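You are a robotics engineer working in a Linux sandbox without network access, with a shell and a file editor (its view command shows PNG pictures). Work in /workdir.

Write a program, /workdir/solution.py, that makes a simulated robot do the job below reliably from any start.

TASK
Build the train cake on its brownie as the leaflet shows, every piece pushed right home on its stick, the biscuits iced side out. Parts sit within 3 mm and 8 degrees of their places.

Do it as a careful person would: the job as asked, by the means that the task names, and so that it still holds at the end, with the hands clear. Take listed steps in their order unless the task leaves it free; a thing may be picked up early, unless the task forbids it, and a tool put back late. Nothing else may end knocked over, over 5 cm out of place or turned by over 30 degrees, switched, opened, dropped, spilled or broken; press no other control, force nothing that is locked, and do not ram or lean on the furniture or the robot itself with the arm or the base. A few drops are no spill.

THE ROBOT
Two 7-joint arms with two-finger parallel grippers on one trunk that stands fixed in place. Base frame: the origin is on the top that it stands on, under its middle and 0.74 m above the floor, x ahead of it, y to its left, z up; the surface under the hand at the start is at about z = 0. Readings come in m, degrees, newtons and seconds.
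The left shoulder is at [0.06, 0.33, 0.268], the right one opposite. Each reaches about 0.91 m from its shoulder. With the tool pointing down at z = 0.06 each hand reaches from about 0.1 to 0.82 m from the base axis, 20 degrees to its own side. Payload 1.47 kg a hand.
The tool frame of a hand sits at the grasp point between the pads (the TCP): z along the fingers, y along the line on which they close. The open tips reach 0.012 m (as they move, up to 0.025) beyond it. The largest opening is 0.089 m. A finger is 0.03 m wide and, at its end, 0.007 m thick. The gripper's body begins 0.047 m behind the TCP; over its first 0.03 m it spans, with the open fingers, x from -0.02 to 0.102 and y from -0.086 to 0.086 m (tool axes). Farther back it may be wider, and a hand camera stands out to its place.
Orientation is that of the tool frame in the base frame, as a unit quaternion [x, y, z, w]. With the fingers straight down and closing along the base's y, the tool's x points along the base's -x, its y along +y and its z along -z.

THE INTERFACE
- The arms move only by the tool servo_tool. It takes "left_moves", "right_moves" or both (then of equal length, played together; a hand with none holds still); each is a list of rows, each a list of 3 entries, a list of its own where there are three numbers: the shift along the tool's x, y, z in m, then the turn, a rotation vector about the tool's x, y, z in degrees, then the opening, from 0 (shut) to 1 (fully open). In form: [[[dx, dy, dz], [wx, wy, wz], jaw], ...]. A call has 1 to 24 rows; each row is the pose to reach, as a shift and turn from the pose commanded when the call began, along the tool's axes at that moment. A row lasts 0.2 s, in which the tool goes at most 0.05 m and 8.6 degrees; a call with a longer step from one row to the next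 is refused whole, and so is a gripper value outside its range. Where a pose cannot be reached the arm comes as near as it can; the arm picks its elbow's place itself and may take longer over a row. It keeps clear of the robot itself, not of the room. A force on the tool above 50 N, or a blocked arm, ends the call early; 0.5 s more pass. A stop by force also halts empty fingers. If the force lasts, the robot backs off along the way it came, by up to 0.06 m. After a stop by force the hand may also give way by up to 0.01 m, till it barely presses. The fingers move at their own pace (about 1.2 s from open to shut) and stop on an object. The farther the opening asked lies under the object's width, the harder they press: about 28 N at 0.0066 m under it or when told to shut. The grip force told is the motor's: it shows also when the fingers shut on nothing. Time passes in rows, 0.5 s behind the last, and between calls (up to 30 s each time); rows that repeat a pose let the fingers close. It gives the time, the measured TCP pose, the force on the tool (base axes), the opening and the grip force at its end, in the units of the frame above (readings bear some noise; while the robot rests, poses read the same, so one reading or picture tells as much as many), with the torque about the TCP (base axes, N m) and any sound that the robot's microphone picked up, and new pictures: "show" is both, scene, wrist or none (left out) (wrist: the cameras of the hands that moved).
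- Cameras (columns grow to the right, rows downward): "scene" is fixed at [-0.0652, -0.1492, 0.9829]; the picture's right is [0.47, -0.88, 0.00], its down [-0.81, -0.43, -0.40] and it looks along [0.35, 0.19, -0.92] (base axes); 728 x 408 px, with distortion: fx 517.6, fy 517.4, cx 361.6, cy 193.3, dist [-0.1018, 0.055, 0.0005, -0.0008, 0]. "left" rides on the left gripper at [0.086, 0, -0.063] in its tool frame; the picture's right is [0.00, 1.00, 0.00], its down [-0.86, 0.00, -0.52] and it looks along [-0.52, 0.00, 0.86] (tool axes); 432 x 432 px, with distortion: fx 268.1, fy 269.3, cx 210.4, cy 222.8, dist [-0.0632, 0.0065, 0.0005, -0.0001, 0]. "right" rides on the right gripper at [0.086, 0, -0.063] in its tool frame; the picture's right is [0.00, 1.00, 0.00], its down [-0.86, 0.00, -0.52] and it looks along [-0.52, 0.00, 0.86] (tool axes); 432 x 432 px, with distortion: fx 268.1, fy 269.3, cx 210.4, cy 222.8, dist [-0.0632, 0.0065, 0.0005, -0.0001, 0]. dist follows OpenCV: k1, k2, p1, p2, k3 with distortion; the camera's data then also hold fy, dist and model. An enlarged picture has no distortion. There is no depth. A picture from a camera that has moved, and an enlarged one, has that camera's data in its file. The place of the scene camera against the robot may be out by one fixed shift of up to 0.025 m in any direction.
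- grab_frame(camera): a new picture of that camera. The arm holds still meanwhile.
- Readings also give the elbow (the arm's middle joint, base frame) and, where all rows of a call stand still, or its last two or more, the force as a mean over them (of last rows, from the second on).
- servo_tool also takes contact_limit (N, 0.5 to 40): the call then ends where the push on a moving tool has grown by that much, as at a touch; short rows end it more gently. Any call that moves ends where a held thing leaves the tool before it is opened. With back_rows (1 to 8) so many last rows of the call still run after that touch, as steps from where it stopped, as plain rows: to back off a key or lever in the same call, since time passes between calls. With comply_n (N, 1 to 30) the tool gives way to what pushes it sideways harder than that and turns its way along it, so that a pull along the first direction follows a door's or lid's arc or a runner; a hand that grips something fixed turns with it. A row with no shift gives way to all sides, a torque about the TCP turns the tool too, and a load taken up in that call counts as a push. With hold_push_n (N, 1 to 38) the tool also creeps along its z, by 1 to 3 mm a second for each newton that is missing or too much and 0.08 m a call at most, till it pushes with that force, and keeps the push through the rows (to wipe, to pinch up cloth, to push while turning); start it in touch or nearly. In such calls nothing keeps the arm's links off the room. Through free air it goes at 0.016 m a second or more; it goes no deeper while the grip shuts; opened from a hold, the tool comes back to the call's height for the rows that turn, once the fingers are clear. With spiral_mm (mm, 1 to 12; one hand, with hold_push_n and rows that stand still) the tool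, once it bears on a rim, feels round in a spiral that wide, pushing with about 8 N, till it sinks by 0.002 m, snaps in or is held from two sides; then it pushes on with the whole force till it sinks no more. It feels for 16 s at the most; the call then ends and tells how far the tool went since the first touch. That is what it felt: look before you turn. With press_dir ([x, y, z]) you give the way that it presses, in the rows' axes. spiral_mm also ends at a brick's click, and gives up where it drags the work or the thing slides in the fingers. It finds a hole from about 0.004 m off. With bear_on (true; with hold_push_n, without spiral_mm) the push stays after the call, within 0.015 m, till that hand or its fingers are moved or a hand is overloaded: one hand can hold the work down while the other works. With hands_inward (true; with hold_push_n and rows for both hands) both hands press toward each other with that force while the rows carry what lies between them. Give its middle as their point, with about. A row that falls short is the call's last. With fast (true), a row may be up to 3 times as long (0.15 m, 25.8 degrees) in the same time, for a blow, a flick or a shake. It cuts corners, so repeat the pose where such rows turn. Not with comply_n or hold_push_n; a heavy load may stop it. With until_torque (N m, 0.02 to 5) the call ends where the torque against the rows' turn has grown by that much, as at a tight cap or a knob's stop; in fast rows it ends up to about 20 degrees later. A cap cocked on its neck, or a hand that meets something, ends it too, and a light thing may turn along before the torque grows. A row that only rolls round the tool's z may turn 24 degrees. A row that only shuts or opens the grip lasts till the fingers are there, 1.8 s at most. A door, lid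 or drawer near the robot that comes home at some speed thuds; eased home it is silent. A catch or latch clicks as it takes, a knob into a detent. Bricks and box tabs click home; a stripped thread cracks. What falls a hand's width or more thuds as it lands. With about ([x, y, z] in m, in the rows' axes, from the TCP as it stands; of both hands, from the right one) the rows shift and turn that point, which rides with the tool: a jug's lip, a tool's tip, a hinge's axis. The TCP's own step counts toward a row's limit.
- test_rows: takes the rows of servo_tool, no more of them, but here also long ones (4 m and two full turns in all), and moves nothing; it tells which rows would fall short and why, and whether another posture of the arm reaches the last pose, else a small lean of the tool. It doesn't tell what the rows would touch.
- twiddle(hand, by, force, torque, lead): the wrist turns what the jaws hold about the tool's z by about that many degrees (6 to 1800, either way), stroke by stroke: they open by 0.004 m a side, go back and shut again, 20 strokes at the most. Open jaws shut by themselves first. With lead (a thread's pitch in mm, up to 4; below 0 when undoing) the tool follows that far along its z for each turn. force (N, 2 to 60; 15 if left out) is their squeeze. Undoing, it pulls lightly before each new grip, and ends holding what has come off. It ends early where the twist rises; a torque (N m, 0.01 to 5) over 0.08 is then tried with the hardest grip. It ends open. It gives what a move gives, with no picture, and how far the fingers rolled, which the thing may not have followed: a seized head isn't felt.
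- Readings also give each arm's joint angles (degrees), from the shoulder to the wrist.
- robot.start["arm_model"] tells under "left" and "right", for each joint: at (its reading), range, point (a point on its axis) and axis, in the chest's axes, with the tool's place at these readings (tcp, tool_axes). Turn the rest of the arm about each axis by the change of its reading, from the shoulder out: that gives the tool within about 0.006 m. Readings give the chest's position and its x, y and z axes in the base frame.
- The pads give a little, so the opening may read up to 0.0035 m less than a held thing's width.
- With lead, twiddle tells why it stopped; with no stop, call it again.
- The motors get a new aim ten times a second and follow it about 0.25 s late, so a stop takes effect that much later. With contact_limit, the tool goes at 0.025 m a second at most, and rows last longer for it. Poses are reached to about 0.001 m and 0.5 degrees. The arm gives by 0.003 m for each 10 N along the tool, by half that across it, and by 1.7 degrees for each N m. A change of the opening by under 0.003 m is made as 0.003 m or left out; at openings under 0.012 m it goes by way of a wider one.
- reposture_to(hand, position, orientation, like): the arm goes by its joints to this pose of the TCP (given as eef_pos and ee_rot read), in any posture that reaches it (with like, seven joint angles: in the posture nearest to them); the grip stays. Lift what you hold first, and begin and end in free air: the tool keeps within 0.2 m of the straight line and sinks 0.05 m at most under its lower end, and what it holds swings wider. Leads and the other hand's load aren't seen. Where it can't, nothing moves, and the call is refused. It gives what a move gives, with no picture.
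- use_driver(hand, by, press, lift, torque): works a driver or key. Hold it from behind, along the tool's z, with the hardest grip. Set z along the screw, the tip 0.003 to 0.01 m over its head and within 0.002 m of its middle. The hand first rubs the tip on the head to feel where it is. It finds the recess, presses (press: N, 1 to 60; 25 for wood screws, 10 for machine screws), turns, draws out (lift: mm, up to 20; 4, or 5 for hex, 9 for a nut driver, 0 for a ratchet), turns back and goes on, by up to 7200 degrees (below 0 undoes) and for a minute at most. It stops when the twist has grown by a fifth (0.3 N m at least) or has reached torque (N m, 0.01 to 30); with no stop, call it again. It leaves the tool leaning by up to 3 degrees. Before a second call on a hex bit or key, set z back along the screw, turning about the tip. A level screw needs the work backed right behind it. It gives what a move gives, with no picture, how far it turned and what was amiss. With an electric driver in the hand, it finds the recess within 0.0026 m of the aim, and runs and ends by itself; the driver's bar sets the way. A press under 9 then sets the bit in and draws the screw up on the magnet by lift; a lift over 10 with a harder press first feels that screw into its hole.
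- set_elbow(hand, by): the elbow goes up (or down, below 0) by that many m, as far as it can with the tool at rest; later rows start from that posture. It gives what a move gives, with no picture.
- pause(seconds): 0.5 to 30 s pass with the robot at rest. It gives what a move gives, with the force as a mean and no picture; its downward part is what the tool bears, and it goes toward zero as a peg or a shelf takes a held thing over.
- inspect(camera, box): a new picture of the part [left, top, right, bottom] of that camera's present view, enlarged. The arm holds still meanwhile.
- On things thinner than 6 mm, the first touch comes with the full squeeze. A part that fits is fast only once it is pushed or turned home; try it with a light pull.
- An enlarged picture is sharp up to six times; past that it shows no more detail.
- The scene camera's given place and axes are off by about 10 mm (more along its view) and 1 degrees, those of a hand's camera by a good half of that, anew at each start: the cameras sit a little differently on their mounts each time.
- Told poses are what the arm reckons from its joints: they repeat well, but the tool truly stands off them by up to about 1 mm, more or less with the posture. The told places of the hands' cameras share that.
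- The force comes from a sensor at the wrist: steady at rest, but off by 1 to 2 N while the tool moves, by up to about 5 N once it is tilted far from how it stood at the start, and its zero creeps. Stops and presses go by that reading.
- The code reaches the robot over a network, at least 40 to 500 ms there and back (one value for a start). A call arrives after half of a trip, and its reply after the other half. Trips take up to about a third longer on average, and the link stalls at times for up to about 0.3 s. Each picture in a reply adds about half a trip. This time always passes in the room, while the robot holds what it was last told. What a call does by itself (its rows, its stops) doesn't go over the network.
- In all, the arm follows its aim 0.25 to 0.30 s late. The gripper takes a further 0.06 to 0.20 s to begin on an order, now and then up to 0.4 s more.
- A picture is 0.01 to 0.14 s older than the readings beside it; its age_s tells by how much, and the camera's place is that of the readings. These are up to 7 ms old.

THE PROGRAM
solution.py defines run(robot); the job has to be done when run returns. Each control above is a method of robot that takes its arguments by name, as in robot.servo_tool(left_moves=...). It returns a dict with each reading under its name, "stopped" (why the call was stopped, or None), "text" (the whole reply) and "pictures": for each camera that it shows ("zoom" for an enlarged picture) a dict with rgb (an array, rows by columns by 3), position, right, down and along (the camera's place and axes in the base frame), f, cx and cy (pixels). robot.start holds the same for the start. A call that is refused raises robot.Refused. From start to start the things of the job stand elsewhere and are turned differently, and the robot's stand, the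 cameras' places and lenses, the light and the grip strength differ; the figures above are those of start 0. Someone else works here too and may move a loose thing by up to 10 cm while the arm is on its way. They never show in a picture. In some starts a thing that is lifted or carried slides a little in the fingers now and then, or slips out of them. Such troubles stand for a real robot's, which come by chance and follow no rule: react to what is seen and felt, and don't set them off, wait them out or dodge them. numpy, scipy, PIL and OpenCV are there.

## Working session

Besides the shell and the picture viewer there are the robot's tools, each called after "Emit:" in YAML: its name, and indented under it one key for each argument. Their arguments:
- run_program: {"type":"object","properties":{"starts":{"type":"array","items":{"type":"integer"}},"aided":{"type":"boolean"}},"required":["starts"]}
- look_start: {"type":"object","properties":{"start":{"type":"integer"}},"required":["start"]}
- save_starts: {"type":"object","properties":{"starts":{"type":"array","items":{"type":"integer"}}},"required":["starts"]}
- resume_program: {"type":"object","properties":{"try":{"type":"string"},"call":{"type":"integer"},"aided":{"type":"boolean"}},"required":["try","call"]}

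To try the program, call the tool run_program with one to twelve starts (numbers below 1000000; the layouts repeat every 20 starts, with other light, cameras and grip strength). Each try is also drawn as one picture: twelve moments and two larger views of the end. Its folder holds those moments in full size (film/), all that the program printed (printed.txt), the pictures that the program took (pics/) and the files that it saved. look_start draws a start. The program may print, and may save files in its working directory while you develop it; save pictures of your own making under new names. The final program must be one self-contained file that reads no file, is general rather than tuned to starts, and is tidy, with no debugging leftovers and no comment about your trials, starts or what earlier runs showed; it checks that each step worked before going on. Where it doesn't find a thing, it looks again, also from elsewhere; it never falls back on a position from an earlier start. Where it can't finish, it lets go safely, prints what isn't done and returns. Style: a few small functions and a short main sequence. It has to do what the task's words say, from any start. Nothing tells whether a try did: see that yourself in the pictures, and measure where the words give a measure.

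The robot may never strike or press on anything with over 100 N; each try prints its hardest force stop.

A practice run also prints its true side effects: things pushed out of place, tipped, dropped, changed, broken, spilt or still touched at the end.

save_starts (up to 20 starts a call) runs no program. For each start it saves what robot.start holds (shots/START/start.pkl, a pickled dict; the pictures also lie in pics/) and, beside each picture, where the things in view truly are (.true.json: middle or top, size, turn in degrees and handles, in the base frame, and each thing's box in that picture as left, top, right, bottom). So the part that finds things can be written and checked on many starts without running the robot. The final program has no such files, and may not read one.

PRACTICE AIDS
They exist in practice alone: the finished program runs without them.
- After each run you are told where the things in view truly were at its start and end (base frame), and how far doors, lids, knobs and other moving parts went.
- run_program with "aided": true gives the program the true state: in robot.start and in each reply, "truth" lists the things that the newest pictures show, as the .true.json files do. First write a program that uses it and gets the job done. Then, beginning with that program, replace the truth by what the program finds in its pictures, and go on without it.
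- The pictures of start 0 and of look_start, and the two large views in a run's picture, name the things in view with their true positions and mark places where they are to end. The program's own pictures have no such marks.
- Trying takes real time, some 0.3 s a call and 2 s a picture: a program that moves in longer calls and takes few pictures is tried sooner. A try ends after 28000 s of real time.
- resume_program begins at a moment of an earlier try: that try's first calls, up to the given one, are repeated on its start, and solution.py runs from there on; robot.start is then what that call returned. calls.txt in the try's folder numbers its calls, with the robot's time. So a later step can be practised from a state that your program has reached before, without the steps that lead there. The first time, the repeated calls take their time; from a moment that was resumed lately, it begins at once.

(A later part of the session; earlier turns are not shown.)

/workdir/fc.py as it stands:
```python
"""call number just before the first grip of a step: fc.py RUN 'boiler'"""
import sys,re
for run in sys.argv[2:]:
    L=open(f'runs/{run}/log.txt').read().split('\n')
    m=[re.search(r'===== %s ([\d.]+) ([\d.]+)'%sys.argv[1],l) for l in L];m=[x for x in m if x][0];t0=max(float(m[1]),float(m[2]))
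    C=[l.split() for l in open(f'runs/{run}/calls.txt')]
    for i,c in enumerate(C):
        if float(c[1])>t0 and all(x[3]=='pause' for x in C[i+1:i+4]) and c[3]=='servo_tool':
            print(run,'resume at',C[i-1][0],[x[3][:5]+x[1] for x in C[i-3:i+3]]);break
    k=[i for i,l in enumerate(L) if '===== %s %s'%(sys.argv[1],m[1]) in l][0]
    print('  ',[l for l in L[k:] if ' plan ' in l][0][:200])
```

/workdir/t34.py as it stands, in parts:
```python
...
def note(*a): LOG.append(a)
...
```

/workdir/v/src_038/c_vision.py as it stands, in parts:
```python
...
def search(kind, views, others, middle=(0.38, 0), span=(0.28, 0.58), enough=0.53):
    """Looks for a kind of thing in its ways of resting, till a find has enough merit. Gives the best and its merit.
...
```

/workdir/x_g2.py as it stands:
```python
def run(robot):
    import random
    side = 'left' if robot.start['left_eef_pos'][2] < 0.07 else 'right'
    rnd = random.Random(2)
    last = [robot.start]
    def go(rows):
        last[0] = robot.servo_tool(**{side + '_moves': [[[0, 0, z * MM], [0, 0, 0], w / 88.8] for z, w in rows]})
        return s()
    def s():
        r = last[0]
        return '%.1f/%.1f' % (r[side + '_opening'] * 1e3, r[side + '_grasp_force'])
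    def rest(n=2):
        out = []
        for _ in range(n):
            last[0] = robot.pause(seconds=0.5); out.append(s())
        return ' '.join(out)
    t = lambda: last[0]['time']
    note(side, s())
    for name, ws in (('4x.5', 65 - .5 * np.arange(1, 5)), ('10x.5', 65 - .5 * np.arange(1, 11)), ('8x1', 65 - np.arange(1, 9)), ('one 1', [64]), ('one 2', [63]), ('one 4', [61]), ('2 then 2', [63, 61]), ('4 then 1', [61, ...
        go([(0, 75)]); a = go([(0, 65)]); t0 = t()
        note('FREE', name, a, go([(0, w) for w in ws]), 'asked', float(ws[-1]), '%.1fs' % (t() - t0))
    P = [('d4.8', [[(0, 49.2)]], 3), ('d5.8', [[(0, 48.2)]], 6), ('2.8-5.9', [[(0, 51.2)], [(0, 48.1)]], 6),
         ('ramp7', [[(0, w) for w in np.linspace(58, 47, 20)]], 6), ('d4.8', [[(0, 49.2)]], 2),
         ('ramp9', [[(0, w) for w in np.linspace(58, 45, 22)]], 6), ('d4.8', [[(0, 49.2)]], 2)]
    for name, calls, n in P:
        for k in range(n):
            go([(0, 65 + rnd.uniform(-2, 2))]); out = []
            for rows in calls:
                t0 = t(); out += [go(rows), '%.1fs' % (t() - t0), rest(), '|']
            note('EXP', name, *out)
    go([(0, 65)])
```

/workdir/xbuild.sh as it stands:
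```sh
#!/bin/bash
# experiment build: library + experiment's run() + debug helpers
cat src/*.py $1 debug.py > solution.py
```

```bash
cd /workdir && cut -c6- runs/039_start60/log.txt
```

```text
ds 1 1
left 65.1/0.1
FREE 4x.5 65.1/0.1 61.9/0.0 asked 63.00 2.2s
FREE 10x.5 65.1/0.0 59.2/0.0 asked 60.00 3.4s
FREE 8x1 65.1/0.1 58.1/0.0 asked 57.00 2.5s
FREE one 1 65.1/0.0 65.1/0.1 asked 64.00 1.1s
FREE one 2 65.1/0.0 61.9/0.1 asked 63.00 1.6s
FREE one 4 65.1/0.1 61.2/0.1 asked 61.00 1.6s
FREE 2 then 2 65.1/0.1 61.2/0.2 asked 61.00 1.3s
FREE 4 then 1 65.1/0.1 61.2/0.0 asked 60.00 1.5s
FREE 4 then 2 65.1/0.1 59.2/0.1 asked 59.00 1.3s
EXP d4.8 49.7/1.5 1.5s 49.7/1.5 49.7/1.1 |
EXP d4.8 48.3/2.1 1.7s 48.3/2.3 48.3/1.9 |
EXP d4.8 49.7/1.5 1.6s 49.7/1.4 49.7/1.2 |
EXP d5.8 46.9/3.3 1.7s 46.9/3.6 46.9/2.6 |
EXP d5.8 47.3/2.9 1.7s 47.3/2.9 47.3/3.0 |
EXP d5.8 48.6/1.9 1.7s 48.6/1.9 48.6/2.3 |
EXP d5.8 47.3/3.1 1.7s 47.3/2.8 47.3/2.9 |
EXP d5.8 48.6/2.0 1.5s 48.6/1.8 48.6/1.5 |
EXP d5.8 49.3/1.6 2.3s 49.3/1.5 49.3/1.4 |
EXP 2.8-5.9 51.1/0.8 1.5s 51.1/0.5 51.1/0.7 | 47.3/2.1 1.3s 47.6/3.0 47.6/2.6 |
EXP 2.8-5.9 51.4/0.8 1.5s 51.4/0.5 51.4/1.3 | 48.3/4.3 2.1s 47.6/2.0 47.6/2.5 |
EXP 2.8-5.9 51.4/0.2 2.2s 51.4/0.4 51.4/0.4 | 48.3/6.2 1.9s 47.3/3.2 47.3/2.7 |
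EXP 2.8-5.9 51.4/0.3 1.5s 51.1/0.2 51.4/0.1 | 47.3/2.2 1.5s 47.6/2.6 47.6/2.9 |
EXP 2.8-5.9 51.4/0.3 1.6s 51.4/0.5 51.4/0.5 | 47.6/2.6 1.3s 47.6/2.2 47.6/2.2 |
EXP 2.8-5.9 51.4/0.5 1.5s 51.4/0.1 51.4/0.6 | 48.3/5.9 1.8s 47.6/2.3 47.6/2.2 |
EXP ramp7 48.3/4.5 6.3s 47.6/1.7 47.6/1.7 |
EXP ramp7 53.6/1.5 6.1s 47.6/1.8 47.6/1.9 |
EXP ramp7 47.3/1.8 6.2s 47.3/1.3 47.3/2.3 |
EXP ramp7 50.4/6.0 5.6s 47.6/1.4 47.6/1.7 |
EXP ramp7 45.8/2.4 6.0s 45.8/2.2 45.8/2.5 |
EXP ramp7 47.6/1.4 5.6s 47.6/1.4 47.6/1.1 |
EXP d4.8 45.8/14.2 1.5s 49.7/0.3 49.7/0.4 |
EXP d4.8 48.3/1.3 1.7s 48.3/0.6 48.3/1.4 |
EXP ramp9 45.8/2.3 6.4s 45.8/2.1 45.8/2.2 |
EXP ramp9 44.8/3.2 6.2s 44.8/2.8 44.8/3.1 |
EXP ramp9 52.2/0.1 6.8s 44.1/3.5 44.1/3.2 |
EXP ramp9 43.7/3.2 6.3s 43.7/3.5 43.7/2.9 |
EXP ramp9 44.8/2.9 6.8s 44.8/2.0 44.8/2.1 |
EXP ramp9 45.5/1.6 6.1s 45.5/1.8 45.5/1.2 |
EXP d4.8 47.6/9.8 1.3s 49.7/0.5 49.7/0.1 |
EXP d4.8 49.3/0.0 2.2s 49.7/0.0 49.7/0.5 |
```

```bash
cd /workdir && for s in 46 48; do python - <<E
C=[l.split() for l in open('runs/036_start$s/calls.txt')]
print(''.join(c[3][0] for c in C))
ins=[i for i,c in enumerate(C) if c[3]=='inspect'];print([(C[i][0]) for i in ins])
E
grep -E "EXP" runs/036_start$s/log.txt | cut -c6-100 | grep cab | head -12; done
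python - <<'E'
s=open('x_g2.py').read()
a=s.index("    for name, ws in (('4x.5'");b=s.index("    for name, calls, n in P")
s=s[:a]+"    P = [('d%.1f' % u, [[(0, 54 - u)]], n) for u, n in ((5.3, 8), (5.8, 12), (6.3, 10), (6.8, 8))]\n"+s[b:]
s=s.replace("rest(), '|'","rest(2), '|'")
open('x_g2.py','w').write(s)
E
./xbuild.sh x_g2.py
```

```text
ssssgsgsgsgsgsgsgsgsgssgsgsgsgsgsgsgsgsgtssgitssgitssisissssppsssppsssppsssppsssppsssppsssppsssppsssppsssppssssppssssppssssppssssppssssppsssppsssppsssppsssppsssppsssppsppsssppsppsssppsppsssppsppsssppsppssstssgitssgitssisissssppsssppsssppsssppsssppsssppsssppsssppsssppsssppssssppssssppssssppssssppssssppsssppsssppsssppsssppsssppsssppsppsssppsppsssppsppsssppsppsssppsppss
['45', '50', '54', '56', '210', '215', '219', '221']
EXP cab right a [47.0] 1.5s 46.5/2.6 46.5/2.7 46.5/2.9
EXP cab right a [47.0] 1.5s 45.5/2.7 45.5/2.9 45.5/2.3
EXP cab right a [47.0] 1.2s 47.6/2.1 47.3/2.0 47.3/1.5
EXP cab right a [47.0] 1.5s 45.5/2.4 45.5/2.6 45.5/2.8
EXP cab right a [47.0] 1.2s 47.3/2.3 47.3/2.0 47.3/2.4
EXP cab right b [45.0] 2.2s 46.5/1.6 45.5/6.6 45.1/1.7
EXP cab right b [45.0] 1.5s 43.7/3.9 43.7/3.7 43.7/3.9
EXP cab right b [45.0] 1.3s 45.1/2.2 45.5/2.3 45.5/2.6
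EXP cab right b [45.0] 1.4s 44.1/3.5 44.1/3.9 44.1/3.5
EXP cab right b [45.0] 1.5s 44.1/3.1 44.1/2.5 44.1/2.4
EXP cab right c [54.0] 1.0s 53.9/0.0 [45.0] 1.3s 45.5/1.8 45.5/2.1 45.5/2.6
EXP cab right c [54.0] 1.2s 53.6/0.2 [45.0] 1.1s 45.5/1.8 45.5/2.2 45.5/1.7
sssgsgsgsgsgsgsgsgsgssgsgsgsgsgsgsgsgsgtsgitssgitssisissssppsssppsssppsssppsssppsssppsssppsssppsssppsssppssssppssssppssssppssssppssssppsssppsssppsssppsssppsssppsssppsppsssppsppsssppsppsssppsppsssppsppssstssgitssgitssisissssppsssppsssppsssppsssppsssppsssppsssppsssppsssppssssppssssppssssppssssppssssppsssppsssppsssppsssppsssppsssppsppsssppsppsssppsppsssppsppsssppsppss
['43', '48', '52', '54', '208', '213', '217', '219']
EXP cab right a [47.0] 1.2s 47.9/1.8 47.9/2.2 47.9/1.9
EXP cab right a [47.0] 1.2s 47.9/2.1 47.9/2.0 47.9/2.4
EXP cab right a [47.0] 1.2s 47.9/1.8 47.9/1.6 47.9/2.1
EXP cab right a [47.0] 1.3s 47.9/2.0 47.9/2.2 47.9/1.7
EXP cab right a [47.0] 1.2s 47.9/2.0 47.9/1.9 47.9/1.8
EXP cab right b [45.0] 1.2s 46.4/3.5 46.4/3.3 46.4/2.6
EXP cab right b [45.0] 1.9s 47.9/6.9 47.6/0.5 54.4/0.1
EXP cab right b [45.0] 1.3s 46.1/2.7 46.1/2.2 46.1/2.1
EXP cab right b [45.0] 1.2s 46.1/2.1 46.1/1.4 46.1/1.8
EXP cab right b [45.0] 1.2s 46.1/2.3 46.1/2.0 46.1/2.0
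EXP cab right c [54.0] 1.2s 54.1/0.1 [45.0] 1.3s 46.1/2.5 46.1/2.0 46.1/2.3
EXP cab right c [54.0] 1.0s 54.1/0.0 [45.0] 1.4s 46.1/2.4 46.1/2.3 46.1/2.2
```

Emit:
resume_program:
  try: "036_start48"
  call: 220

```text
start 48: the program ran to its end; ended at 516 s after 153 calls; force stops 0; side effects: tc cab broken; picture: runs/040_start48/film.png
truly, at the start (base frame, m): brownie chassis middle [0.256, -0.084, 0.069], turned -91.0 degrees; small biscuit wheel middle [0.186, 0.076, 0.037], turned -86.0 degrees; large biscuit wheel middle [0.181, 0.16, 0.043], turned -86.0 degrees; ring sweet middle [0.176, 0.24, 0.035], turned -86.0 degrees; small biscuit wheel middle [0.208, -0.234, 0.037], turned -94.0 degrees; large biscuit wheel middle [0.202, -0.319, 0.043], turned -94.0 degrees; swiss roll boiler middle [0.311, 0.065, 0.033], turned 85.0 degrees; chocolate biscuit middle [0.272, -0.404, 0.04], turned -94.0 degrees; cake cab middle [0.303, -0.229, 0.042], turned -119.0 degrees; chocolate roof middle [0.347, -0.334, 0.019], turned -4.0 degrees; wafer funnel middle [0.294, 0.213, 0.019], turned 97.0 degrees; gumdrop dome middle [0.351, -0.415, 0.032], turned -94.0 degrees; train cake leaflet middle [0.534, -0.082, 0.133], turned -91.0 degrees; second train cake board middle [0.282, -0.325, 0.016], turned -94.0 degrees; first train cake board middle [0.26, 0.165, 0.016], turned -86.0 degrees
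truly, at the end (base frame, m): brownie chassis middle [0.256, -0.084, 0.069], turned -91.0 degrees; small biscuit wheel middle [0.186, 0.076, 0.037], turned -86.0 degrees; large biscuit wheel middle [0.181, 0.16, 0.043], turned -86.0 degrees; ring sweet middle [0.176, 0.24, 0.035], turned -86.0 degrees; small biscuit wheel middle [0.208, -0.234, 0.037], turned -94.0 degrees; large biscuit wheel middle [0.202, -0.319, 0.043], turned -94.0 degrees; ring sweet middle [0.197, -0.399, 0.035], turned -94.0 degrees; swiss roll boiler middle [0.308, 0.064, 0.033], turned 85.0 degrees; chocolate biscuit middle [0.272, -0.404, 0.04], turned -94.0 degrees; cake cab middle [0.304, -0.231, 0.042], turned -119.0 degrees; chocolate roof middle [0.347, -0.334, 0.019], turned -4.0 degrees; wafer funnel middle [0.294, 0.213, 0.019], turned 97.0 degrees; gumdrop dome middle [0.351, -0.415, 0.032], turned -94.0 degrees; first train cake board middle [0.261, 0.165, 0.016], turned -86.0 degrees; train cake leaflet middle [0.534, -0.082, 0.133], turned -91.0 degrees; second train cake board middle [0.282, -0.325, 0.016], turned -94.0 degrees
```

Emit:
resume_program:
  try: "036_start46"
  call: 222

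```text
start 46: the program ran to its end; ended at 544 s after 153 calls; force stops 0; side effects: none; picture: runs/041_start46/film.png
truly, at the start (base frame, m): brownie chassis middle [0.253, 0.021, 0.069], turned -88.0 degrees; small biscuit wheel middle [0.194, 0.178, 0.037], turned -94.0 degrees; large biscuit wheel middle [0.2, 0.262, 0.043], turned -94.0 degrees; ring sweet middle [0.206, 0.342, 0.035], turned -94.0 degrees; small biscuit wheel middle [0.195, -0.13, 0.037], turned -90.0 degrees; large biscuit wheel middle [0.195, -0.215, 0.043], turned -90.0 degrees; ring sweet middle [0.195, -0.295, 0.035], turned -90.0 degrees; swiss roll boiler middle [0.382, 0.185, 0.033], turned -155.0 degrees; chocolate biscuit middle [0.27, -0.295, 0.04], turned -90.0 degrees; cake cab middle [0.285, -0.11, 0.042], turned 162.0 degrees; chocolate roof middle [0.371, -0.232, 0.019], turned 100.0 degrees; wafer funnel middle [0.409, 0.314, 0.017], turned -123.0 degrees; gumdrop dome middle [0.386, -0.112, 0.028], turned -11.0 degrees; second train cake board middle [0.275, -0.215, 0.016], turned -90.0 degrees; train cake leaflet middle [0.547, 0.033, 0.133], turned -90.0 degrees; first train cake board middle [0.28, 0.257, 0.016], turned -94.0 degrees
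truly, at the end (base frame, m): brownie chassis middle [0.253, 0.021, 0.069], turned -88.0 degrees; small biscuit wheel middle [0.194, 0.178, 0.037], turned -94.0 degrees; large biscuit wheel middle [0.2, 0.262, 0.043], turned -94.0 degrees; ring sweet middle [0.206, 0.342, 0.035], turned -94.0 degrees; small biscuit wheel middle [0.195, -0.13, 0.037], turned -90.0 degrees; large biscuit wheel middle [0.195, -0.215, 0.043], turned -90.0 degrees; ring sweet middle [0.195, -0.295, 0.035], turned -90.0 degrees; swiss roll boiler middle [0.383, 0.183, 0.033], turned -155.0 degrees; chocolate biscuit middle [0.27, -0.295, 0.04], turned -90.0 degrees; cake cab middle [0.284, -0.111, 0.042], turned 161.0 degrees; chocolate roof middle [0.371, -0.232, 0.019], turned 100.0 degrees; wafer funnel middle [0.408, 0.313, 0.017], turned -125.0 degrees; gumdrop dome middle [0.386, -0.112, 0.028], turned -11.0 degrees; first train cake board middle [0.28, 0.257, 0.016], turned -94.0 degrees; train cake leaflet middle [0.547, 0.033, 0.133], turned -90.0 degrees; second train cake board middle [0.275, -0.215, 0.016], turned -90.0 degrees
```

Emit:
resume_program:
  try: "038_start67"
  call: 426

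```text
start 67: the program ran to its end; ended at 997 s after 153 calls; force stops 0; side effects: none; picture: runs/042_start67/film.png
truly, at the start (base frame, m): brownie chassis middle [0.318, 0.064, 0.069], turned -91.0 degrees; small biscuit wheel middle [0.231, 0.234, 0.037], turned -92.0 degrees; large biscuit wheel middle [0.233, 0.319, 0.043], turned -92.0 degrees; ring sweet middle [0.236, 0.399, 0.035], turned -92.0 degrees; small biscuit wheel middle [0.247, -0.098, 0.037], turned -90.0 degrees; large biscuit wheel middle [0.248, -0.183, 0.043], turned -90.0 degrees; ring sweet middle [0.248, -0.263, 0.035], turned -90.0 degrees; swiss roll boiler middle [0.389, 0.266, 0.033], turned -22.0 degrees; chocolate biscuit middle [0.323, -0.262, 0.04], turned -90.0 degrees; cake cab middle [0.313, -0.186, 0.042], turned -59.0 degrees; chocolate roof middle [0.311, -0.072, 0.019], turned 97.0 degrees; wafer funnel middle [0.469, 0.454, 0.03], turned 165.0 degrees; gumdrop dome middle [0.424, -0.225, 0.028], turned 129.0 degrees; second train cake board middle [0.328, -0.182, 0.016], turned -90.0 degrees; train cake leaflet middle [0.593, 0.092, 0.133], turned -88.0 degrees; first train cake board middle [0.313, 0.317, 0.016], turned -92.0 degrees
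truly, at the end (base frame, m): brownie chassis middle [0.319, 0.063, 0.069], turned -91.0 degrees; small biscuit wheel middle [0.273, 0.107, 0.036], turned 179.0 degrees; large biscuit wheel middle [0.376, 0.104, 0.042], turned 179.0 degrees; ring sweet middle [0.227, 0.085, 0.037], turned -91.0 degrees; small biscuit wheel middle [0.271, 0.02, 0.036], turned -1.0 degrees; large biscuit wheel middle [0.375, 0.018, 0.042], turned -1.0 degrees; ring sweet middle [0.227, 0.043, 0.038], turned -91.0 degrees; swiss roll boiler middle [0.388, 0.262, 0.033], turned -22.0 degrees; chocolate biscuit middle [0.323, -0.262, 0.04], turned -90.0 degrees; cake cab middle [0.313, -0.186, 0.042], turned -59.0 degrees; chocolate roof middle [0.311, -0.073, 0.019], turned 97.0 degrees; wafer funnel middle [0.469, 0.454, 0.03], turned 165.0 degrees; gumdrop dome middle [0.424, -0.225, 0.028], turned 129.0 degrees; first train cake board middle [0.313, 0.317, 0.016], turned -92.0 degrees; train cake leaflet middle [0.593, 0.092, 0.133], turned -88.0 degrees
```

```bash
cd /workdir && paste <(cut -c10-50 runs/04[0-2]_start48/log.txt) <(cut -c14-50 runs/04[0-2]_start46/log.txt) <(cut -c14-50 runs/04[0-2]_start67/log.txt)
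```

```text
 1		
 64.8/0.0	8/0.0	8/0.0
d5.3 49.1/4.5 2.3s 50.8/0.6 51.2/0.1 |	 46.9/4.0 1.4s 46.9/4.0 46.9/3.8 |	 49.3/1.1 2.3s 49.3/1.0 49.3/1.2 |
d5.3 49.6/1.6 1.3s 49.6/1.8 49.6/2.1 |	 47.3/4.3 1.4s 47.3/3.7 47.3/4.1 |	 47.3/2.3 1.6s 47.3/3.1 47.3/2.8 |
d5.3 49.6/2.2 1.2s 49.6/1.7 49.6/2.0 |	 46.9/4.1 1.3s 47.3/3.5 46.9/4.3 |	 48.6/1.7 1.4s 48.6/1.3 48.6/1.6 |
d5.3 49.6/2.9 1.3s 49.6/2.2 49.6/1.8 |	 47.6/3.0 1.5s 47.6/2.9 47.6/3.2 |	 49.3/1.7 2.2s 49.3/1.2 49.3/1.0 |
d5.3 49.6/2.5 1.5s 49.6/1.7 49.6/1.9 |	 49.3/2.6 1.5s 49.7/2.7 49.7/2.2 |	 47.9/2.3 1.5s 47.9/2.1 47.9/2.1 |
d5.3 49.6/2.0 1.2s 49.6/2.1 49.6/2.1 |	 49.3/1.6 1.5s 49.3/2.6 49.3/2.2 |	 47.9/2.0 1.6s 47.9/2.1 47.9/1.7 |
d5.3 49.6/2.6 1.2s 49.6/1.6 49.6/1.7 |	 47.3/4.6 1.4s 47.3/3.9 47.3/3.9 |	 48.3/2.1 1.4s 47.9/1.5 47.9/1.8 |
d5.3 49.6/2.3 1.2s 49.6/1.7 49.6/2.6 |	 47.9/2.9 1.7s 47.9/3.4 47.9/3.2 |	 47.9/1.1 1.6s 47.9/1.7 47.9/1.9 |
d5.8 47.6/9.7 1.2s 49.6/1.5 48.8/0.2 |	 48.6/6.4 2.1s 47.9/4.1 47.6/1.9 |	 48.6/1.1 1.4s 48.6/1.8 48.6/1.9 |
d5.8 49.6/2.0 1.2s 44.9/12.1 49.6/2.9 |	 46.9/3.7 1.5s 46.9/4.1 46.9/4.0 |	 47.3/2.5 1.6s 47.3/2.4 47.3/2.3 |
d5.8 49.1/2.5 1.2s 49.1/2.3 49.1/2.4 |	 49.3/1.6 2.1s 49.3/1.3 49.3/1.7 |	 48.6/1.3 1.4s 48.6/1.5 48.6/1.3 |
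d5.8 49.1/2.6 1.2s 49.1/2.5 49.1/2.5 |	 48.6/1.9 1.2s 48.6/1.3 48.6/1.4 |	 45.8/2.9 1.6s 45.8/2.7 45.8/3.1 |
d5.8 49.1/2.4 1.2s 49.1/2.4 49.6/2.5 |	 47.3/3.3 1.5s 47.3/2.6 47.3/3.4 |	 48.6/1.5 1.6s 48.6/1.6 48.6/1.5 |
d5.8 49.6/2.1 1.2s 49.6/2.4 49.6/2.2 |	 47.3/3.5 1.2s 47.3/3.1 47.3/3.4 |	 46.9/2.5 1.6s 46.9/2.3 46.9/3.3 |
d5.8 49.1/2.3 2.7s 49.1/1.6 49.1/1.5 |	 48.6/1.8 1.3s 48.6/1.7 48.6/2.5 |	 46.5/2.8 1.6s 46.5/2.3 46.5/3.0 |
d5.8 49.1/2.4 1.2s 49.1/1.6 49.1/2.5 |	 46.9/3.2 1.5s 46.9/3.6 46.9/3.6 |	 46.9/2.5 1.4s 46.9/2.5 46.9/2.6 |
d5.8 49.1/2.8 1.2s 49.1/2.5 49.6/2.6 |	 46.9/3.4 1.5s 46.9/3.8 46.9/4.1 |	 46.9/2.5 1.6s 46.9/2.7 46.9/2.7 |
d5.8 49.6/1.9 1.3s 49.6/2.6 49.6/2.4 |	 48.6/2.6 1.3s 48.6/1.8 48.6/2.4 |	 48.3/1.2 1.6s 48.6/1.8 48.6/1.9 |
d5.8 48.8/1.9 2.0s 48.8/2.4 48.8/2.9 |	 47.3/3.2 1.5s 47.3/3.7 47.3/3.3 |	 47.3/2.7 1.6s 47.3/2.0 47.3/2.4 |
d5.8 47.6/3.4 1.6s 47.6/3.9 47.6/3.7 |	 48.6/1.4 1.3s 48.6/1.9 48.6/1.7 |	 47.6/3.0 1.4s 47.3/2.6 47.3/2.4 |
d6.3 48.8/2.8 1.2s 48.8/2.8 48.8/2.7 |	 48.3/2.1 1.2s 48.3/2.6 48.3/2.0 |	 46.9/2.6 1.6s 46.9/2.8 46.9/3.3 |
d6.3 49.1/2.7 1.2s 49.1/2.5 49.1/2.2 |	 48.3/2.1 1.2s 48.3/2.1 48.3/1.5 |	 45.8/3.2 1.6s 45.8/2.7 45.8/3.3 |
d6.3 47.6/5.1 1.2s 48.8/5.7 57.1/0.1 |	 46.5/3.5 1.5s 46.5/4.0 46.5/4.3 |	 45.8/2.9 1.6s 45.8/3.9 45.8/3.7 |
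d6.3 48.8/2.5 1.2s 48.8/2.1 48.8/2.2 |	 46.5/3.8 1.5s 46.5/3.9 46.5/3.5 |	 46.5/2.6 1.6s 46.9/3.0 46.9/2.9 |
d6.3 48.8/2.3 1.2s 48.8/1.6 48.8/2.8 |	 48.3/2.1 1.3s 48.3/2.0 48.3/2.6 |	 48.3/2.2 1.4s 48.3/2.2 48.3/2.4 |
d6.3 49.1/2.4 1.4s 49.1/2.0 49.1/2.4 |	 46.5/4.2 1.4s 46.5/3.4 46.5/3.7 |	 45.1/3.4 1.7s 45.5/3.7 45.5/3.9 |
d6.3 46.4/12.6 1.5s 48.5/5.3 51.2/0.1 |	 48.3/2.3 1.5s 48.3/2.0 48.3/1.9 |	 47.9/1.9 1.6s 48.3/2.2 48.3/2.1 |
d6.3 51.2/3.6 2.1s 51.2/0.0 48.8/2.0 |	 46.5/4.0 1.7s 46.5/4.2 46.5/3.9 |	 45.8/3.0 1.6s 45.8/3.3 45.8/3.5 |
d6.3 48.8/1.8 1.2s 48.8/1.8 48.8/2.0 |	 46.9/3.7 1.5s 46.9/4.0 46.9/3.5 |	 46.9/2.7 1.6s 46.9/2.2 46.9/3.1 |
d6.3 49.1/2.7 1.2s 50.8/6.3 50.3/0.0 |	 48.3/2.2 1.4s 48.3/2.2 48.3/1.9 |	 48.3/2.2 1.4s 48.3/2.0 48.3/2.6 |
d6.8 44.0/13.2 1.4s 47.9/4.2 47.9/2.8 |	 46.5/3.8 1.2s 46.9/3.4 46.9/3.6 |	 45.5/4.4 1.4s 45.5/4.4 45.5/4.1 |
d6.8 48.5/0.1 1.7s 47.6/3.4 47.6/2.7 |	 45.8/4.1 1.5s 45.8/4.6 45.8/4.6 |	 45.8/3.0 1.6s 45.8/3.2 45.8/3.4 |
d6.8 47.6/2.9 1.8s 47.6/3.3 47.6/2.8 |	 46.5/4.0 1.5s 46.5/4.5 46.5/4.1 |	 47.9/2.3 1.6s 47.9/2.7 47.9/1.7 |
d6.8 47.3/5.4 1.2s 47.9/4.3 51.2/7.4 |	 47.9/2.5 1.4s 47.9/2.4 47.9/2.2 |	 47.6/1.8 1.6s 47.9/2.2 47.9/2.0 |
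d6.8 48.5/3.0 1.2s 48.5/3.0 48.5/2.5 |	 47.9/2.5 1.2s 47.9/2.4 47.9/2.5 |	 45.8/2.9 1.6s 45.8/2.9 45.8/3.0 |
d6.8 48.5/3.2 1.2s 48.5/2.3 48.5/2.2 |	 47.9/2.7 1.5s 47.9/2.8 47.9/2.7 |	 47.9/2.4 1.4s 47.9/2.3 47.9/2.4 |
d6.8 48.8/2.3 1.2s 48.5/1.9 48.8/1.6 |	 46.5/3.5 1.4s 46.5/4.0 46.5/4.6 |	 47.6/1.9 1.6s 47.9/2.2 47.9/2.1 |
d6.8 46.7/4.2 1.4s 46.7/4.0 46.7/4.3 |	 46.9/4.0 1.2s 46.9/4.3 46.9/3.3 |	 45.5/3.4 1.6s 45.5/3.9 45.5/3.7 |
```

```bash
cd /workdir && for d in runs/038_start{58,67,51,60,54,63}; do echo $d; awk '/===== boiler [0-9]/{f=1} /===== boiler door/{f=0} f' $d/log.txt | grep -E " out |felt to|seated|TROUBLE" | cut -c6-120 | head -13; done
```

```text
runs/038_start58
    out 24.40 push -0.00 side [-0.3 0.2 0.0] g 2.00 [-1.1 -0.3 0.3]
    out 21.40 push 0.70 side [-0.6 -0.9 -0.0] g 1.40 [-0.5 -0.3 0.2]
    out 18.40 push 1.80 side [-0.1 -0.1 -0.0] g 0.10 [-0.2 0.3 0.4]
    out 15.40 push 4.50 side [-0.7 -0.2 -0.0] g 1.60 [-0.0 0.2 1.2]
  felt to 15.40
TROUBLE the boiler is not to be seen in the fingers
TROUBLE the boiler is not to be seen
TROUBLE the boiler is not to be seen
TROUBLE the boiler is not to be seen
TROUBLE the boiler is not to be seen
TROUBLE the boiler is not to be seen
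TROUBLE the boiler is not to be seen
TROUBLE the boiler is not to be seen
runs/038_start67
    out 24.40 push -0.10 side [0.2 -0.2 0.0] g 1.50 [-0.3 -0.2 -0.1]
    out 21.40 push 1.20 side [0.2 -0.4 0.0] g 9.00 [-0.6 -0.1 0.4]
    out 18.40 push 1.10 side [0.2 -0.9 0.0] g 11.20 [-0.4 -0.1 0.2]
    out 15.40 push 3.30 side [-0.4 0.2 0.0] g 11.10 [-0.2 -0.4 0.8]
  felt to 15.40
TROUBLE stopped in row 2 (left hand): the held thing left the tool; the commanded pose is now the measured one
    out 24.40 push 0.00 side [-0.5 -0.1 -0.0] g 1.20 [0.5 0.3 0.0]
    out 21.40 push 1.30 side [0.1 0.6 -0.0] g 1.90 [-0.3 0.3 0.9]
    out 18.40 push 1.40 side [-0.2 0.1 -0.0] g 0.20 [-0.6 -0.1 0.3]
    out 15.40 push 2.60 side [-0.3 0.2 -0.0] g 2.70 [-0.7 0.4 0.5]
  felt to 15.40
    out 24.40 push 0.80 side [0.0 0.1 -0.0] g 2.30 [0.0 0.4 0.5]
    out 21.40 push 2.00 side [-0.3 0.2 -0.0] g 3.00 [0.0 0.6 0.5]
runs/038_start51
    out 24.40 push 0.00 side [-0.1 0.2 -0.0] g 2.80 [0.2 0.0 -0.0]
    out 21.40 push 3.00 side [-0.3 -1.0 0.0] g 3.80 [0.3 0.5 -0.0]
  felt to 21.40
    out 24.40 push -0.10 side [-0.1 0.0 0.0] g 3.10 [0.2 -0.1 -0.4]
    out 21.40 push 1.80 side [-0.5 -1.6 0.0] g 3.20 [0.4 -0.0 -0.3]
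    out 18.40 push 0.90 side [-0.0 -0.8 0.0] g 4.30 [0.4 -0.0 0.0]
  seated boiler 0.91 1 <[-0.1 0.1 -0.7] [0.2 0.3 -0.1]>
runs/038_start60
    out 24.40 push 0.00 side [0.1 -0.1 -0.0] g 2.40 [0.1 0.1 -0.1]
    out 21.40 push -0.10 side [0.1 -0.1 -0.0] g 1.30 [0.5 -0.2 -0.3]
    out 18.40 push 2.10 side [-0.7 -1.0 0.0] g 2.90 [0.1 -0.6 1.1]
    out 15.40 push 2.91 side [1.4 -2.7 -0.0] g 9.70 [0.1 -0.6 1.7]
    out 15.40 push 1.80 side [0.4 -1.0 -0.0] g 10.10 [-0.3 -0.0 0.8]
    out 3.00 push 6.20 side [0.3 1.1 0.0] g 10.50 [0.2 -0.3 1.7]
  felt to 3.00
  seated boiler 0.73 5 <[-0.1 -0.6 -1.0] [0.3 0.5 0.5]>
runs/038_start54
    out 24.40 push -0.30 side [0.1 -0.1 0.0] g 2.30 [0.1 0.4 -0.2]
    out 21.40 push -0.20 side [-0.2 -0.0 -0.0] g 2.20 [0.3 0.3 0.3]
    out 18.40 push 0.80 side [-0.6 0.7 0.0] g 2.30 [0.5 0.3 1.0]
    out 15.40 push -0.10 side [0.4 0.3 0.0] g 1.60 [0.5 0.5 -0.3]
    out 3.00 push 2.30 side [0.1 0.5 0.0] g 2.40 [0.3 -0.1 0.2]
    out 1.50 push 3.00 side [-0.1 0.5 0.0] g 2.50 [0.2 0.0 0.4]
  felt to 1.50
  seated boiler 0.89 1 <[0.5 -0.1 0.2] [0.2 0.0 -0.0]>
runs/038_start63
    out 24.40 push -0.10 side [0.0 0.1 0.0] g 3.00 [0.1 0.5 -0.1]
    out 21.40 push -0.10 side [0.1 -0.0 -0.0] g 3.10 [0.1 0.7 -0.0]
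    out 18.40 push 1.40 side [-0.5 -0.5 0.0] g 2.80 [0.1 0.6 0.3]
    out 15.40 push 0.10 side [-0.1 0.4 0.0] g 6.40 [0.1 0.7 -0.1]
    out 3.00 push 1.60 side [-0.0 -0.4 -0.0] g 5.90 [0.6 0.6 0.2]
    out 1.50 push -0.00 side [0.1 0.2 0.0] g 5.90 [0.2 0.6 0.1]
    out 0.00 push 0.80 side [-0.1 0.2 0.0] g 5.50 [0.5 0.5 0.1]
    out -1.50 push 0.90 side [0.1 0.2 0.0] g 5.70 [0.5 0.5 0.5]
    out -3 push 0.10 side [-0.0 0.2 0.0] g 5.90 [0.5 0.5 0.2]
  felt to -3
  seated boiler 0.86 1 <[-0.9 -0.1 -1.5] [-0.4 0.1 0.1]>
```

View /workdir/runs/038_start67/film.png

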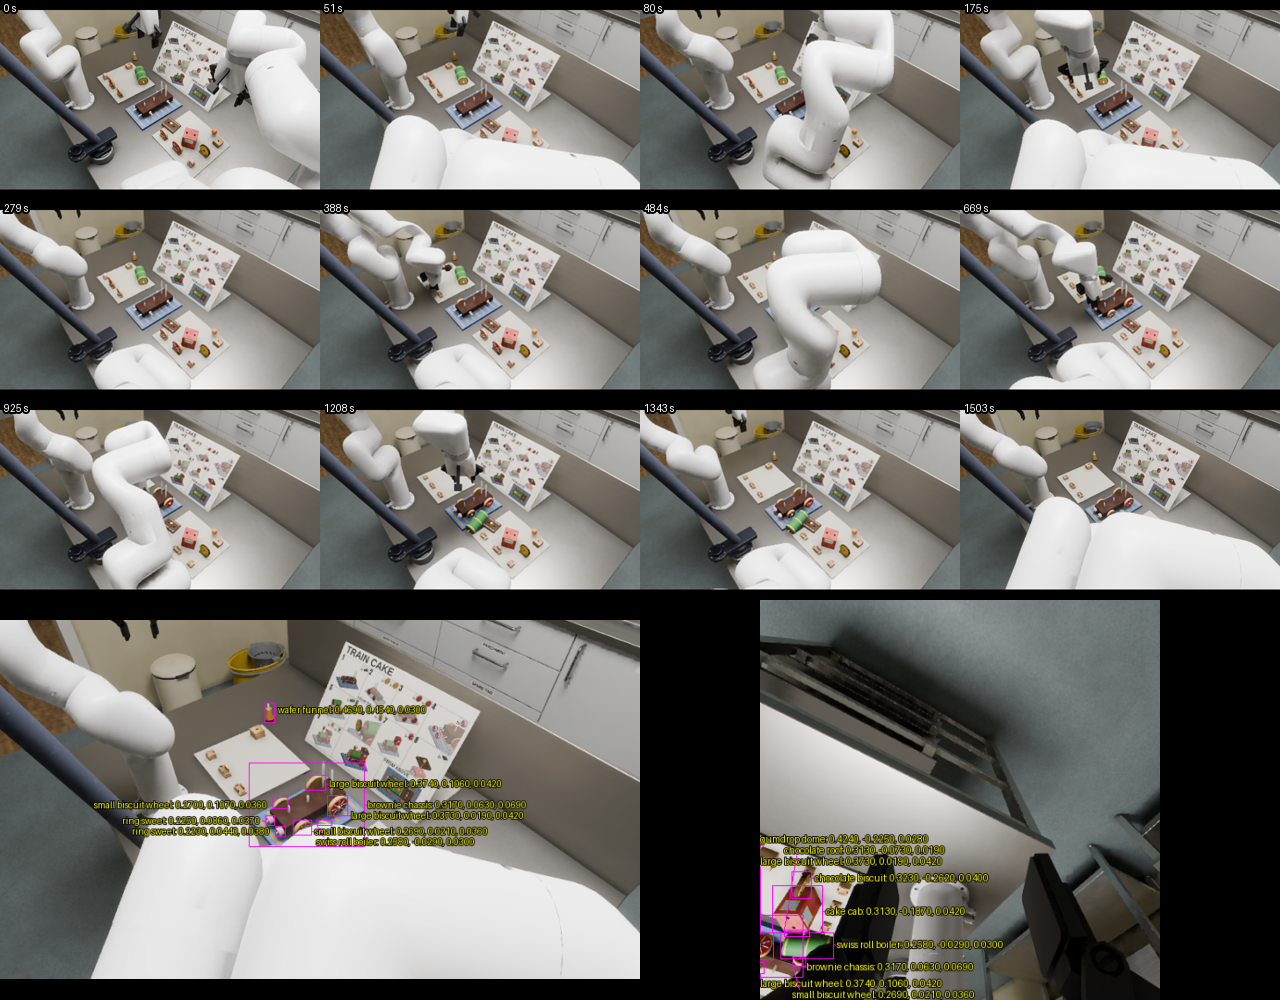

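```bash
cd /workdir && python - <<'E'
import glob,re
for kind,nxt in(('boiler [0-9]','boiler door'),('cab','roof'),('dome','funnel'),('funnel','zzz')):
    rows=[]
    for f in sorted(glob.glob('runs/03[4578]_start*/log.txt')):
        on=False;ask=None;g=[];cur=None
        for l in open(f):
            if re.search('===== '+kind,l): on=True
            elif '=====' in l: on=False
            if not on: continue
            w=l.split()
            if len(w)>2 and w[1]=='grip':
                if g: rows.append((ask,f[5:16],g))
                g=[];ask=float(w[2]);ask=ask if ask>12 else {'b':54,'c':52,'d':23,'f':31.5}[kind[0]]-ask
            if len(w)>2 and w[1]=='out' and ' g ' in l: g.append(float(l.split(' g ')[1].split()[0]))
        if g: rows.append((ask,f[5:16],g))
    print(kind)
    for a in sorted({r[0] for r in rows}): print('  ask %.1f:'%a,' '.join('%.0f'%max(r[2])+('('+r[1][:3]+'_'+r[1][-2:]+')')*(max(r[2])>8.4) for r in rows if r[0]==a))
E
```

```text
boiler [0-9]
  ask 43.0: 10(038_60) 6 11(038_67) 3 3
  ask 44.2: 6 6 5 4 6 7 6 5 4 6 7 6 6 5 5
  ask 46.1: 4 2 3 3 3 3 2 4
  ask 47.4: 3 4 2 3 3 3 4 2 3
  ask 49.2: 3 2 2 3 2 2 0 2 2 2 2 1 2 3 2
cab
  ask 42.2: 4 4 4 4 5 5
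  ask 45.4: 3 3 3 4 4 3 4 4 3 3 3 3 3 3 4 3 3
  ask 46.7: 2 2 2 2 2 3 3 3 2 2
  ask 47.2: 2 2 2 2 2 3 2 2 2
dome
  ask 19.0: 6 6 8 7 8 7 7 6 6 6 6 6 6 6 6 6 6 8 8 8 6 10(037_59) 5 7 4 8 9(038_54) 8 6 7 5 6 6 5 6
  ask 20.0: 7 6 6 6 5 7 5 6 7 6 6 6 8 6 7 6 5 10(034_46) 7 8 11(034_48) 8 8 8 8 7 8 8 9(034_49) 8 8 7 13(034_49) 7 6 6 6 6 6 7 6
funnel
  ask 28.5: 7 6 5 8 5 6 5 8 7 5 5 8 6 5 8 6 8 7 6 7 4 6 6 6 9(037_52) 6 6 8 5 7 4 5 7 4 5 9(038_51) 6 5 4 5 5 5 5 7 5 4 5
```

```bash
cd /workdir && for d in runs/038_start*; do echo -n "${d:9} "; awk '/===== funnel/{f=1} f' $d/log.txt | grep -E " grip " | cut -c12-120 | tr '\n' '|'; echo; done; for d in runs/038_start*; do echo -n "${d:9} "; awk '/===== dome/{f=1} /===== funnel/{f=0} f' $d/log.txt | grep -E " grip " | cut -c12-120 | tr '\n' '|'; echo; done; awk '/===== funnel/{f=1} f' runs/038_start60/log.txt | grep -v "(d" | cut -c1-150 | head -40; cat x_funnel.py | head -40; ls runs | grep -E "^0(2[6-9]|3[0-3])" | tr '\n' ' '
```

```text
start51  28.50 30.8/7.0 30.8/7.0 30.8/6.6 30.8/6.4|
start54  28.50 31.3/5.7 31.3/6.1 31.3/5.7 31.3/5.9|
start58 
start60  28.50 29.7/4.3 29.7/4.3 29.7/4.0 29.7/4.6|
start61  28.50 31.2/3.8 31.2/3.9 31.2/4.0 31.2/4.1|
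start62  28.50 31.4/4.3 31.4/4.3 31.4/4.3 31.4/4.5|
start63  28.50 31.2/4.3 31.2/4.6 31.2/4.4 31.2/4.5|
start64  28.50 30.8/4.6 30.8/4.4 30.8/4.4 30.8/4.7|
start66  28.50 30.8/4.9 30.8/5.1 30.8/4.9 30.8/4.7| 28.50 30.8/6.6 30.8/6.5 30.8/6.6 30.8/6.3|
start67 
start74  28.50 30.8/5.5 30.8/4.8 30.8/5.3 30.8/5.3|
start77  28.50 30.9/3.0 30.9/3.6 30.9/3.5 30.9/2.9| 28.50 31.3/4.7 31.3/4.8 31.3/4.5 31.3/4.7|
start51  19.00 21.6/8.3 21.6/8.7 21.6/8.9 21.6/8.6|
start54  19.00 21.1/8.7 21.1/8.6 21.1/8.1 21.1/8.2|
start58 
start60  19.00 21.3/6.9 21.3/6.8 21.3/6.9 21.3/6.8|
start61  19.00 22.0/5.5 22.0/5.2 22.0/5.4 22.0/5.5|
start62  19.00 21.5/6.3 21.5/6.8 21.5/6.9 21.5/6.8|
start63  19.00 21.6/4.6 21.6/4.2 21.6/4.7 21.6/5.0|
start64  19.00 21.6/6.3 21.6/6.7 21.6/6.4 21.6/6.5|
start66  19.00 21.7/5.2 21.7/4.9 21.7/4.9 21.7/5.1|
start67 
start74  19.00 21.6/4.5 21.6/4.5 21.6/5.1 21.6/5.1|
start77  19.00 21.8/5.6 21.8/5.6 21.8/5.4 21.8/5.7|
1483 ===== funnel 778.80 1101.10
1501       flips 0.83 0.00
1501   recheck funnel 0.83 @[260.3 228.1 19.5] d<[0.4 -0.4 1.7] [0.2 0.0 0.0]>
1501   confirm brownie 0.71 @[253.0 18.3 69.4] d<[-1.8 -0.0 1.0] [0.0 -0.2 -0.6]>
1501   confirm funnel 0.73 @[260.1 228.0 19.4] d<[-0.3 -0.1 -0.2] [-0.4 -0.0 0.2]>
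1508 plan right 7.42 grasp 0.76 strain [3.1 3.4] crowd [0.1 0.0] checks 32 <[265.4 196.2 42.9] az 99 lean 33 to -81> <[216.9 7.9 152.0] az -37 lean 45
1515   confirm funnel 0.93 @[259.9 228.2 18.8] d<[-0.6 0.1 -0.7] [-0.2 0.0 0.6]>
1517   confirm funnel 0.92 @[260.1 228.2 18.6] d<[-0.3 0.1 -0.9] [-0.1 0.1 0.6]>
1528   grip 28.50 29.7/4.3 29.7/4.3 29.7/4.0 29.7/4.6
1532   in hand 0.91 1 @[13.7 0.1 38.6] d<[-0.3 0.1 0.7] [0.0 0.4 0.0]> 3.90
1532 plan right 3.52 grasp 0 strain [3.5] crowd [0.0] checks 3 <[218.0 7.2 152.5] az -37 lean 45 to -37>
1546   in hand 0.83 12 @[13.8 0.3 38.4] d<[0.1 0.2 -0.3] [0.0 0.4 -0.1]> 4.30
1547   base 0.64 @[222.5 20.1 80.5] d<[0.4 2.3 0.5] [-0.0 0.0 -0.1]> [63.6 64.7]
1552   in hand 0.85 12 @[13.4 -0.0 38.5] d<[-0.4 -0.3 0.1] [-0.1 -0.3 0.1]> 4.60
1553   base 0.67 @[222.1 20.5 80.1] d<[-0.1 2.7 0.1] [-0.0 0.0 0.3]> [67.4 67.7]
1558     out 22 push 0.10 side [-0.2 -0.2 -0.0] g 4.30 [-0.0 -0.4 0.2]
1561     out 19 push 0.00 side [0.0 -0.3 -0.0] g 4.00 [-0.1 -0.4 0.1]
1564     out 16 push -0.10 side [-0.2 -0.4 -0.0] g 4.40 [-0.1 -0.5 -0.0]
1568     out 14 push 0.10 side [0.0 -0.3 -0.0] g 3.80 [-0.2 -0.4 -0.0]
1568   felt to 14
1569   in hand 0.91 1 @[14.0 0.6 37.6] d<[0.9 0.7 -1.1] [-0.5 1.9 0.5]> 3.80
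1575     out 11 push -0.10 side [-0.0 -0.1 -0.0] g 4.90 [-0.3 -0.4 0.9]
1578     out 8 push -0.10 side [-0.1 0.1 -0.0] g 4.20 [-0.6 -0.3 -0.1]
1582     out 5 push -0.10 side [-0.0 -0.2 -0.0] g 4.20 [-0.4 -0.2 0.8]
1585     out 3 push 0.00 side [-0.1 0.1 -0.0] g 3.70 [-0.4 -0.1 0.6]
1587     out 1.50 push 0.00 side [0.0 -0.1 -0.0] g 4.80 [-0.6 -0.2 -0.0]
1591     out 0.00 push 0.30 side [0.1 0.0 0.0] g 4.30 [-0.4 -0.4 0.7]
1595     out -1.50 push 0.40 side [0.1 -0.1 0.0] g 3.70 [-0.3 -0.5 0.3]
1600     out -3 push 1.70 side [-0.1 -0.4 -0.0] g 3.60 [-0.4 -0.5 0.5]
1600   felt to -3
1605   base 0.81 @[222.6 19.9 80.5] d<[0.5 2.1 0.5] [0.0 -0.1 0.1]> [81.1]
1606   seated funnel 0.63 5 <[0.1 -0.4 -0.3] [-0.1 -0.2 0.0]>
1628   base 0.69 @[255.1 17.7 69.2] d<[0.3 -0.4 0.9] [0.3 -0.2 -0.2]> [69.2 68.9]
1629   seated front right wheel 0.52 5 <[0.1 0.4 1.1] [2.0 -2.3 -0.0]>
1629   seated rear right wheel 0.48 5 <[-0.3 -0.0 0.1] [0.0 0.7 -0.0]>
1630   seated front left wheel 0.59 5 <[0.2 0.3 -0.3] [-0.7 -1.9 0.0]>
1630   seated rear left wheel 0.56 5 <[0.3 0.3 -0.6] [0.3 -0.6 0.0]>
1631   seated right buffer 0.61 5 <[-0.9 -1.4 0.2] [-1.1 -1.7 0.0]>
1631   seated left buffer 0.66 5 <[0.4 -0.3 0.7] [-0.5 -3.1 -0.0]>
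1632   seated boiler 0.58 5 <[-0.1 -2.4 -0.3] [0.0 -0.6 0.6]>

def run(robot):
    import random
    scene = Scene(robot)
    scene.survey([BOILER, LARGE, LARGE, SMALL, SMALL, RING, RING, FUNNEL])
    piece = next(t for t in scene.loose if t.kind is FUNNEL)
    every = list(FUNNEL.grasps); rnd = random.Random(1)
    class Broke(Exception): pass
    def trial(arm, piece, width):
        home = arm.aim
        for name, asks in PROTOCOL:
            out = []
            for k in range(8):
                arm.set_jaw(width + 5 * MM)
                arm.move(pose([0, 0, rnd.uniform(0, 1.5) * MM]) @ home @ shift(rnd.uniform(-1.5, 1.5), 0, 0))
                for under in asks:
                    arm.set_jaw(width - under * MM); a = (arm.get('opening') * 1e3, float(arm.get('grasp_force')))
                    arm.rest(); b = (arm.get('opening') * 1e3, float(arm.get('grasp_force')))
                out.append('%.1f/%.1f' % b)
                if min(a[0], b[0]) < width / MM - under - 1.5 or max(a[1], b[1]) > 8.5 or (b[1] < .3 and k):
                    arm.rest()
                    note('EXP', arm.side, width * 1e3, name, *out, 'BROKE', list(a), arm.get('opening') * 1e3, arm.get('grasp_force')); arm.set_jaw(width + 11 * MM); raise Broke
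            note('EXP', arm.side, width * 1e3, name, *out)
        arm.set_jaw(width + 11 * MM)
        raise Trouble('next')
    global grip
    grip = trial
    A, B = [('1.8', [1.8])], [('now', [-0.6, 2.6])]
    try:
        for width, lean, PROTOCOL in ((18, (0, 25), A + B), (18, (25, 60), A + B), (32, (0, 25), A), (32, (35, 60), A), (32, (0, 25), B), (32, (35, 60), B)):
            scene.locate(piece)
            FUNNEL.grasps = [g for g in every if abs(g.width / MM - width) < 1]
            stop = taking(scene, piece)
            leans = np.degrees(np.arccos(np.clip(-stop.poses[..., 2, 2], -1, 1)))
            stop.crowds[(leans < lean[0]) | (leans > lean[1])] = np.inf
            if plan := choose(scene, stop):
                piece.T = plan.places[0]
                note('EXP at', inv(plan.grasp.T)[:3, 3] * 1e3, inv(plan.grasp.T)[:3, 2], piece.T @ plan.grasp.T)
                with contextlib.suppress(Trouble):
                    take(scene, plan.arm, piece, plan.grasp)
026_start45 026_start8 027_start8 028_start8 029_start8 030_start1 030_start10 030_start3 030_start8 031_start8 032_start8 033_start8 
```

```bash
cd /workdir && python fc.py funnel 038_start60 038_start51 038_start54; python - <<'E'
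s=open('x_g2.py').read()
a=s.index("    P = [");
s=s[:a]+'''    P = [('32.5-28.5', [32.5, 28.5], 10), ('32.5-29.3', [32.5, 29.3], 10), ('33.5-29', [33.5, 29], 10), ('d29.3', [29.3], 10), ('d28.5', [28.5], 15), ('d28', [28], 10)]
    for name, asks, n in P:
        out = []
        for k in range(n):
            go([(0, 42.5 + rnd.uniform(-1, 1))])
            for w in asks: a = go([(0, w)])
            rest(1); b = s(); out.append(b if a[:4] == b[:4] else a + '>' + b)
        note('EXP', name, *out)
    go([(0, 42)])
'''
s=s.replace("side = 'left' if robot.start['left_eef_pos'][2] < 0.07 else 'right'","side = 'left' if robot.start['left_eef_pos'][2] < robot.start['right_eef_pos'][2] else 'right'")
open('x_g3.py','w').write(s)
E
./xbuild.sh x_g3.py
```

```text
038_start60 resume at 641 ['servo1147.4', 'inspe1147.8', 'servo1151.5', 'servo1152.8', 'pause1154.2', 'pause1155.6']
   1508 plan right 7.42 grasp 0.76 strain [3.1 3.4] crowd [0.1 0.0] checks 32 <[265.4 196.2 42.9] az 99 lean 33 to -81> <[216.9 7.9 152.0] az -37 lean 45 to -37>
038_start51 resume at 633 ['servo909.4', 'inspe909.5', 'servo912.6', 'servo913.8', 'pause914.8', 'pause915.9']
   1246 plan left 5.01 grasp 0.76 strain [0.8 3.3] crowd [0.1 0.0] checks 25 <[384.4 272.7 42.3] az -9 lean 22 to 171> <[210.7 77.3 152.4] az 47 lean 45 to 47>
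038_start54 resume at 621 ['servo1110.1', 'inspe1110.5', 'servo1114.2', 'servo1115.7', 'pause1117.1', 'pause1118.4']
   1492 plan left 7.14 grasp 0.76 strain [2.5 3.4] crowd [0.4 0.0] checks 32 <[276.7 297.3 40.6] az -93 lean 34 to 87> <[229.2 37.8 153.4] az 50 lean 45 to 50>
```

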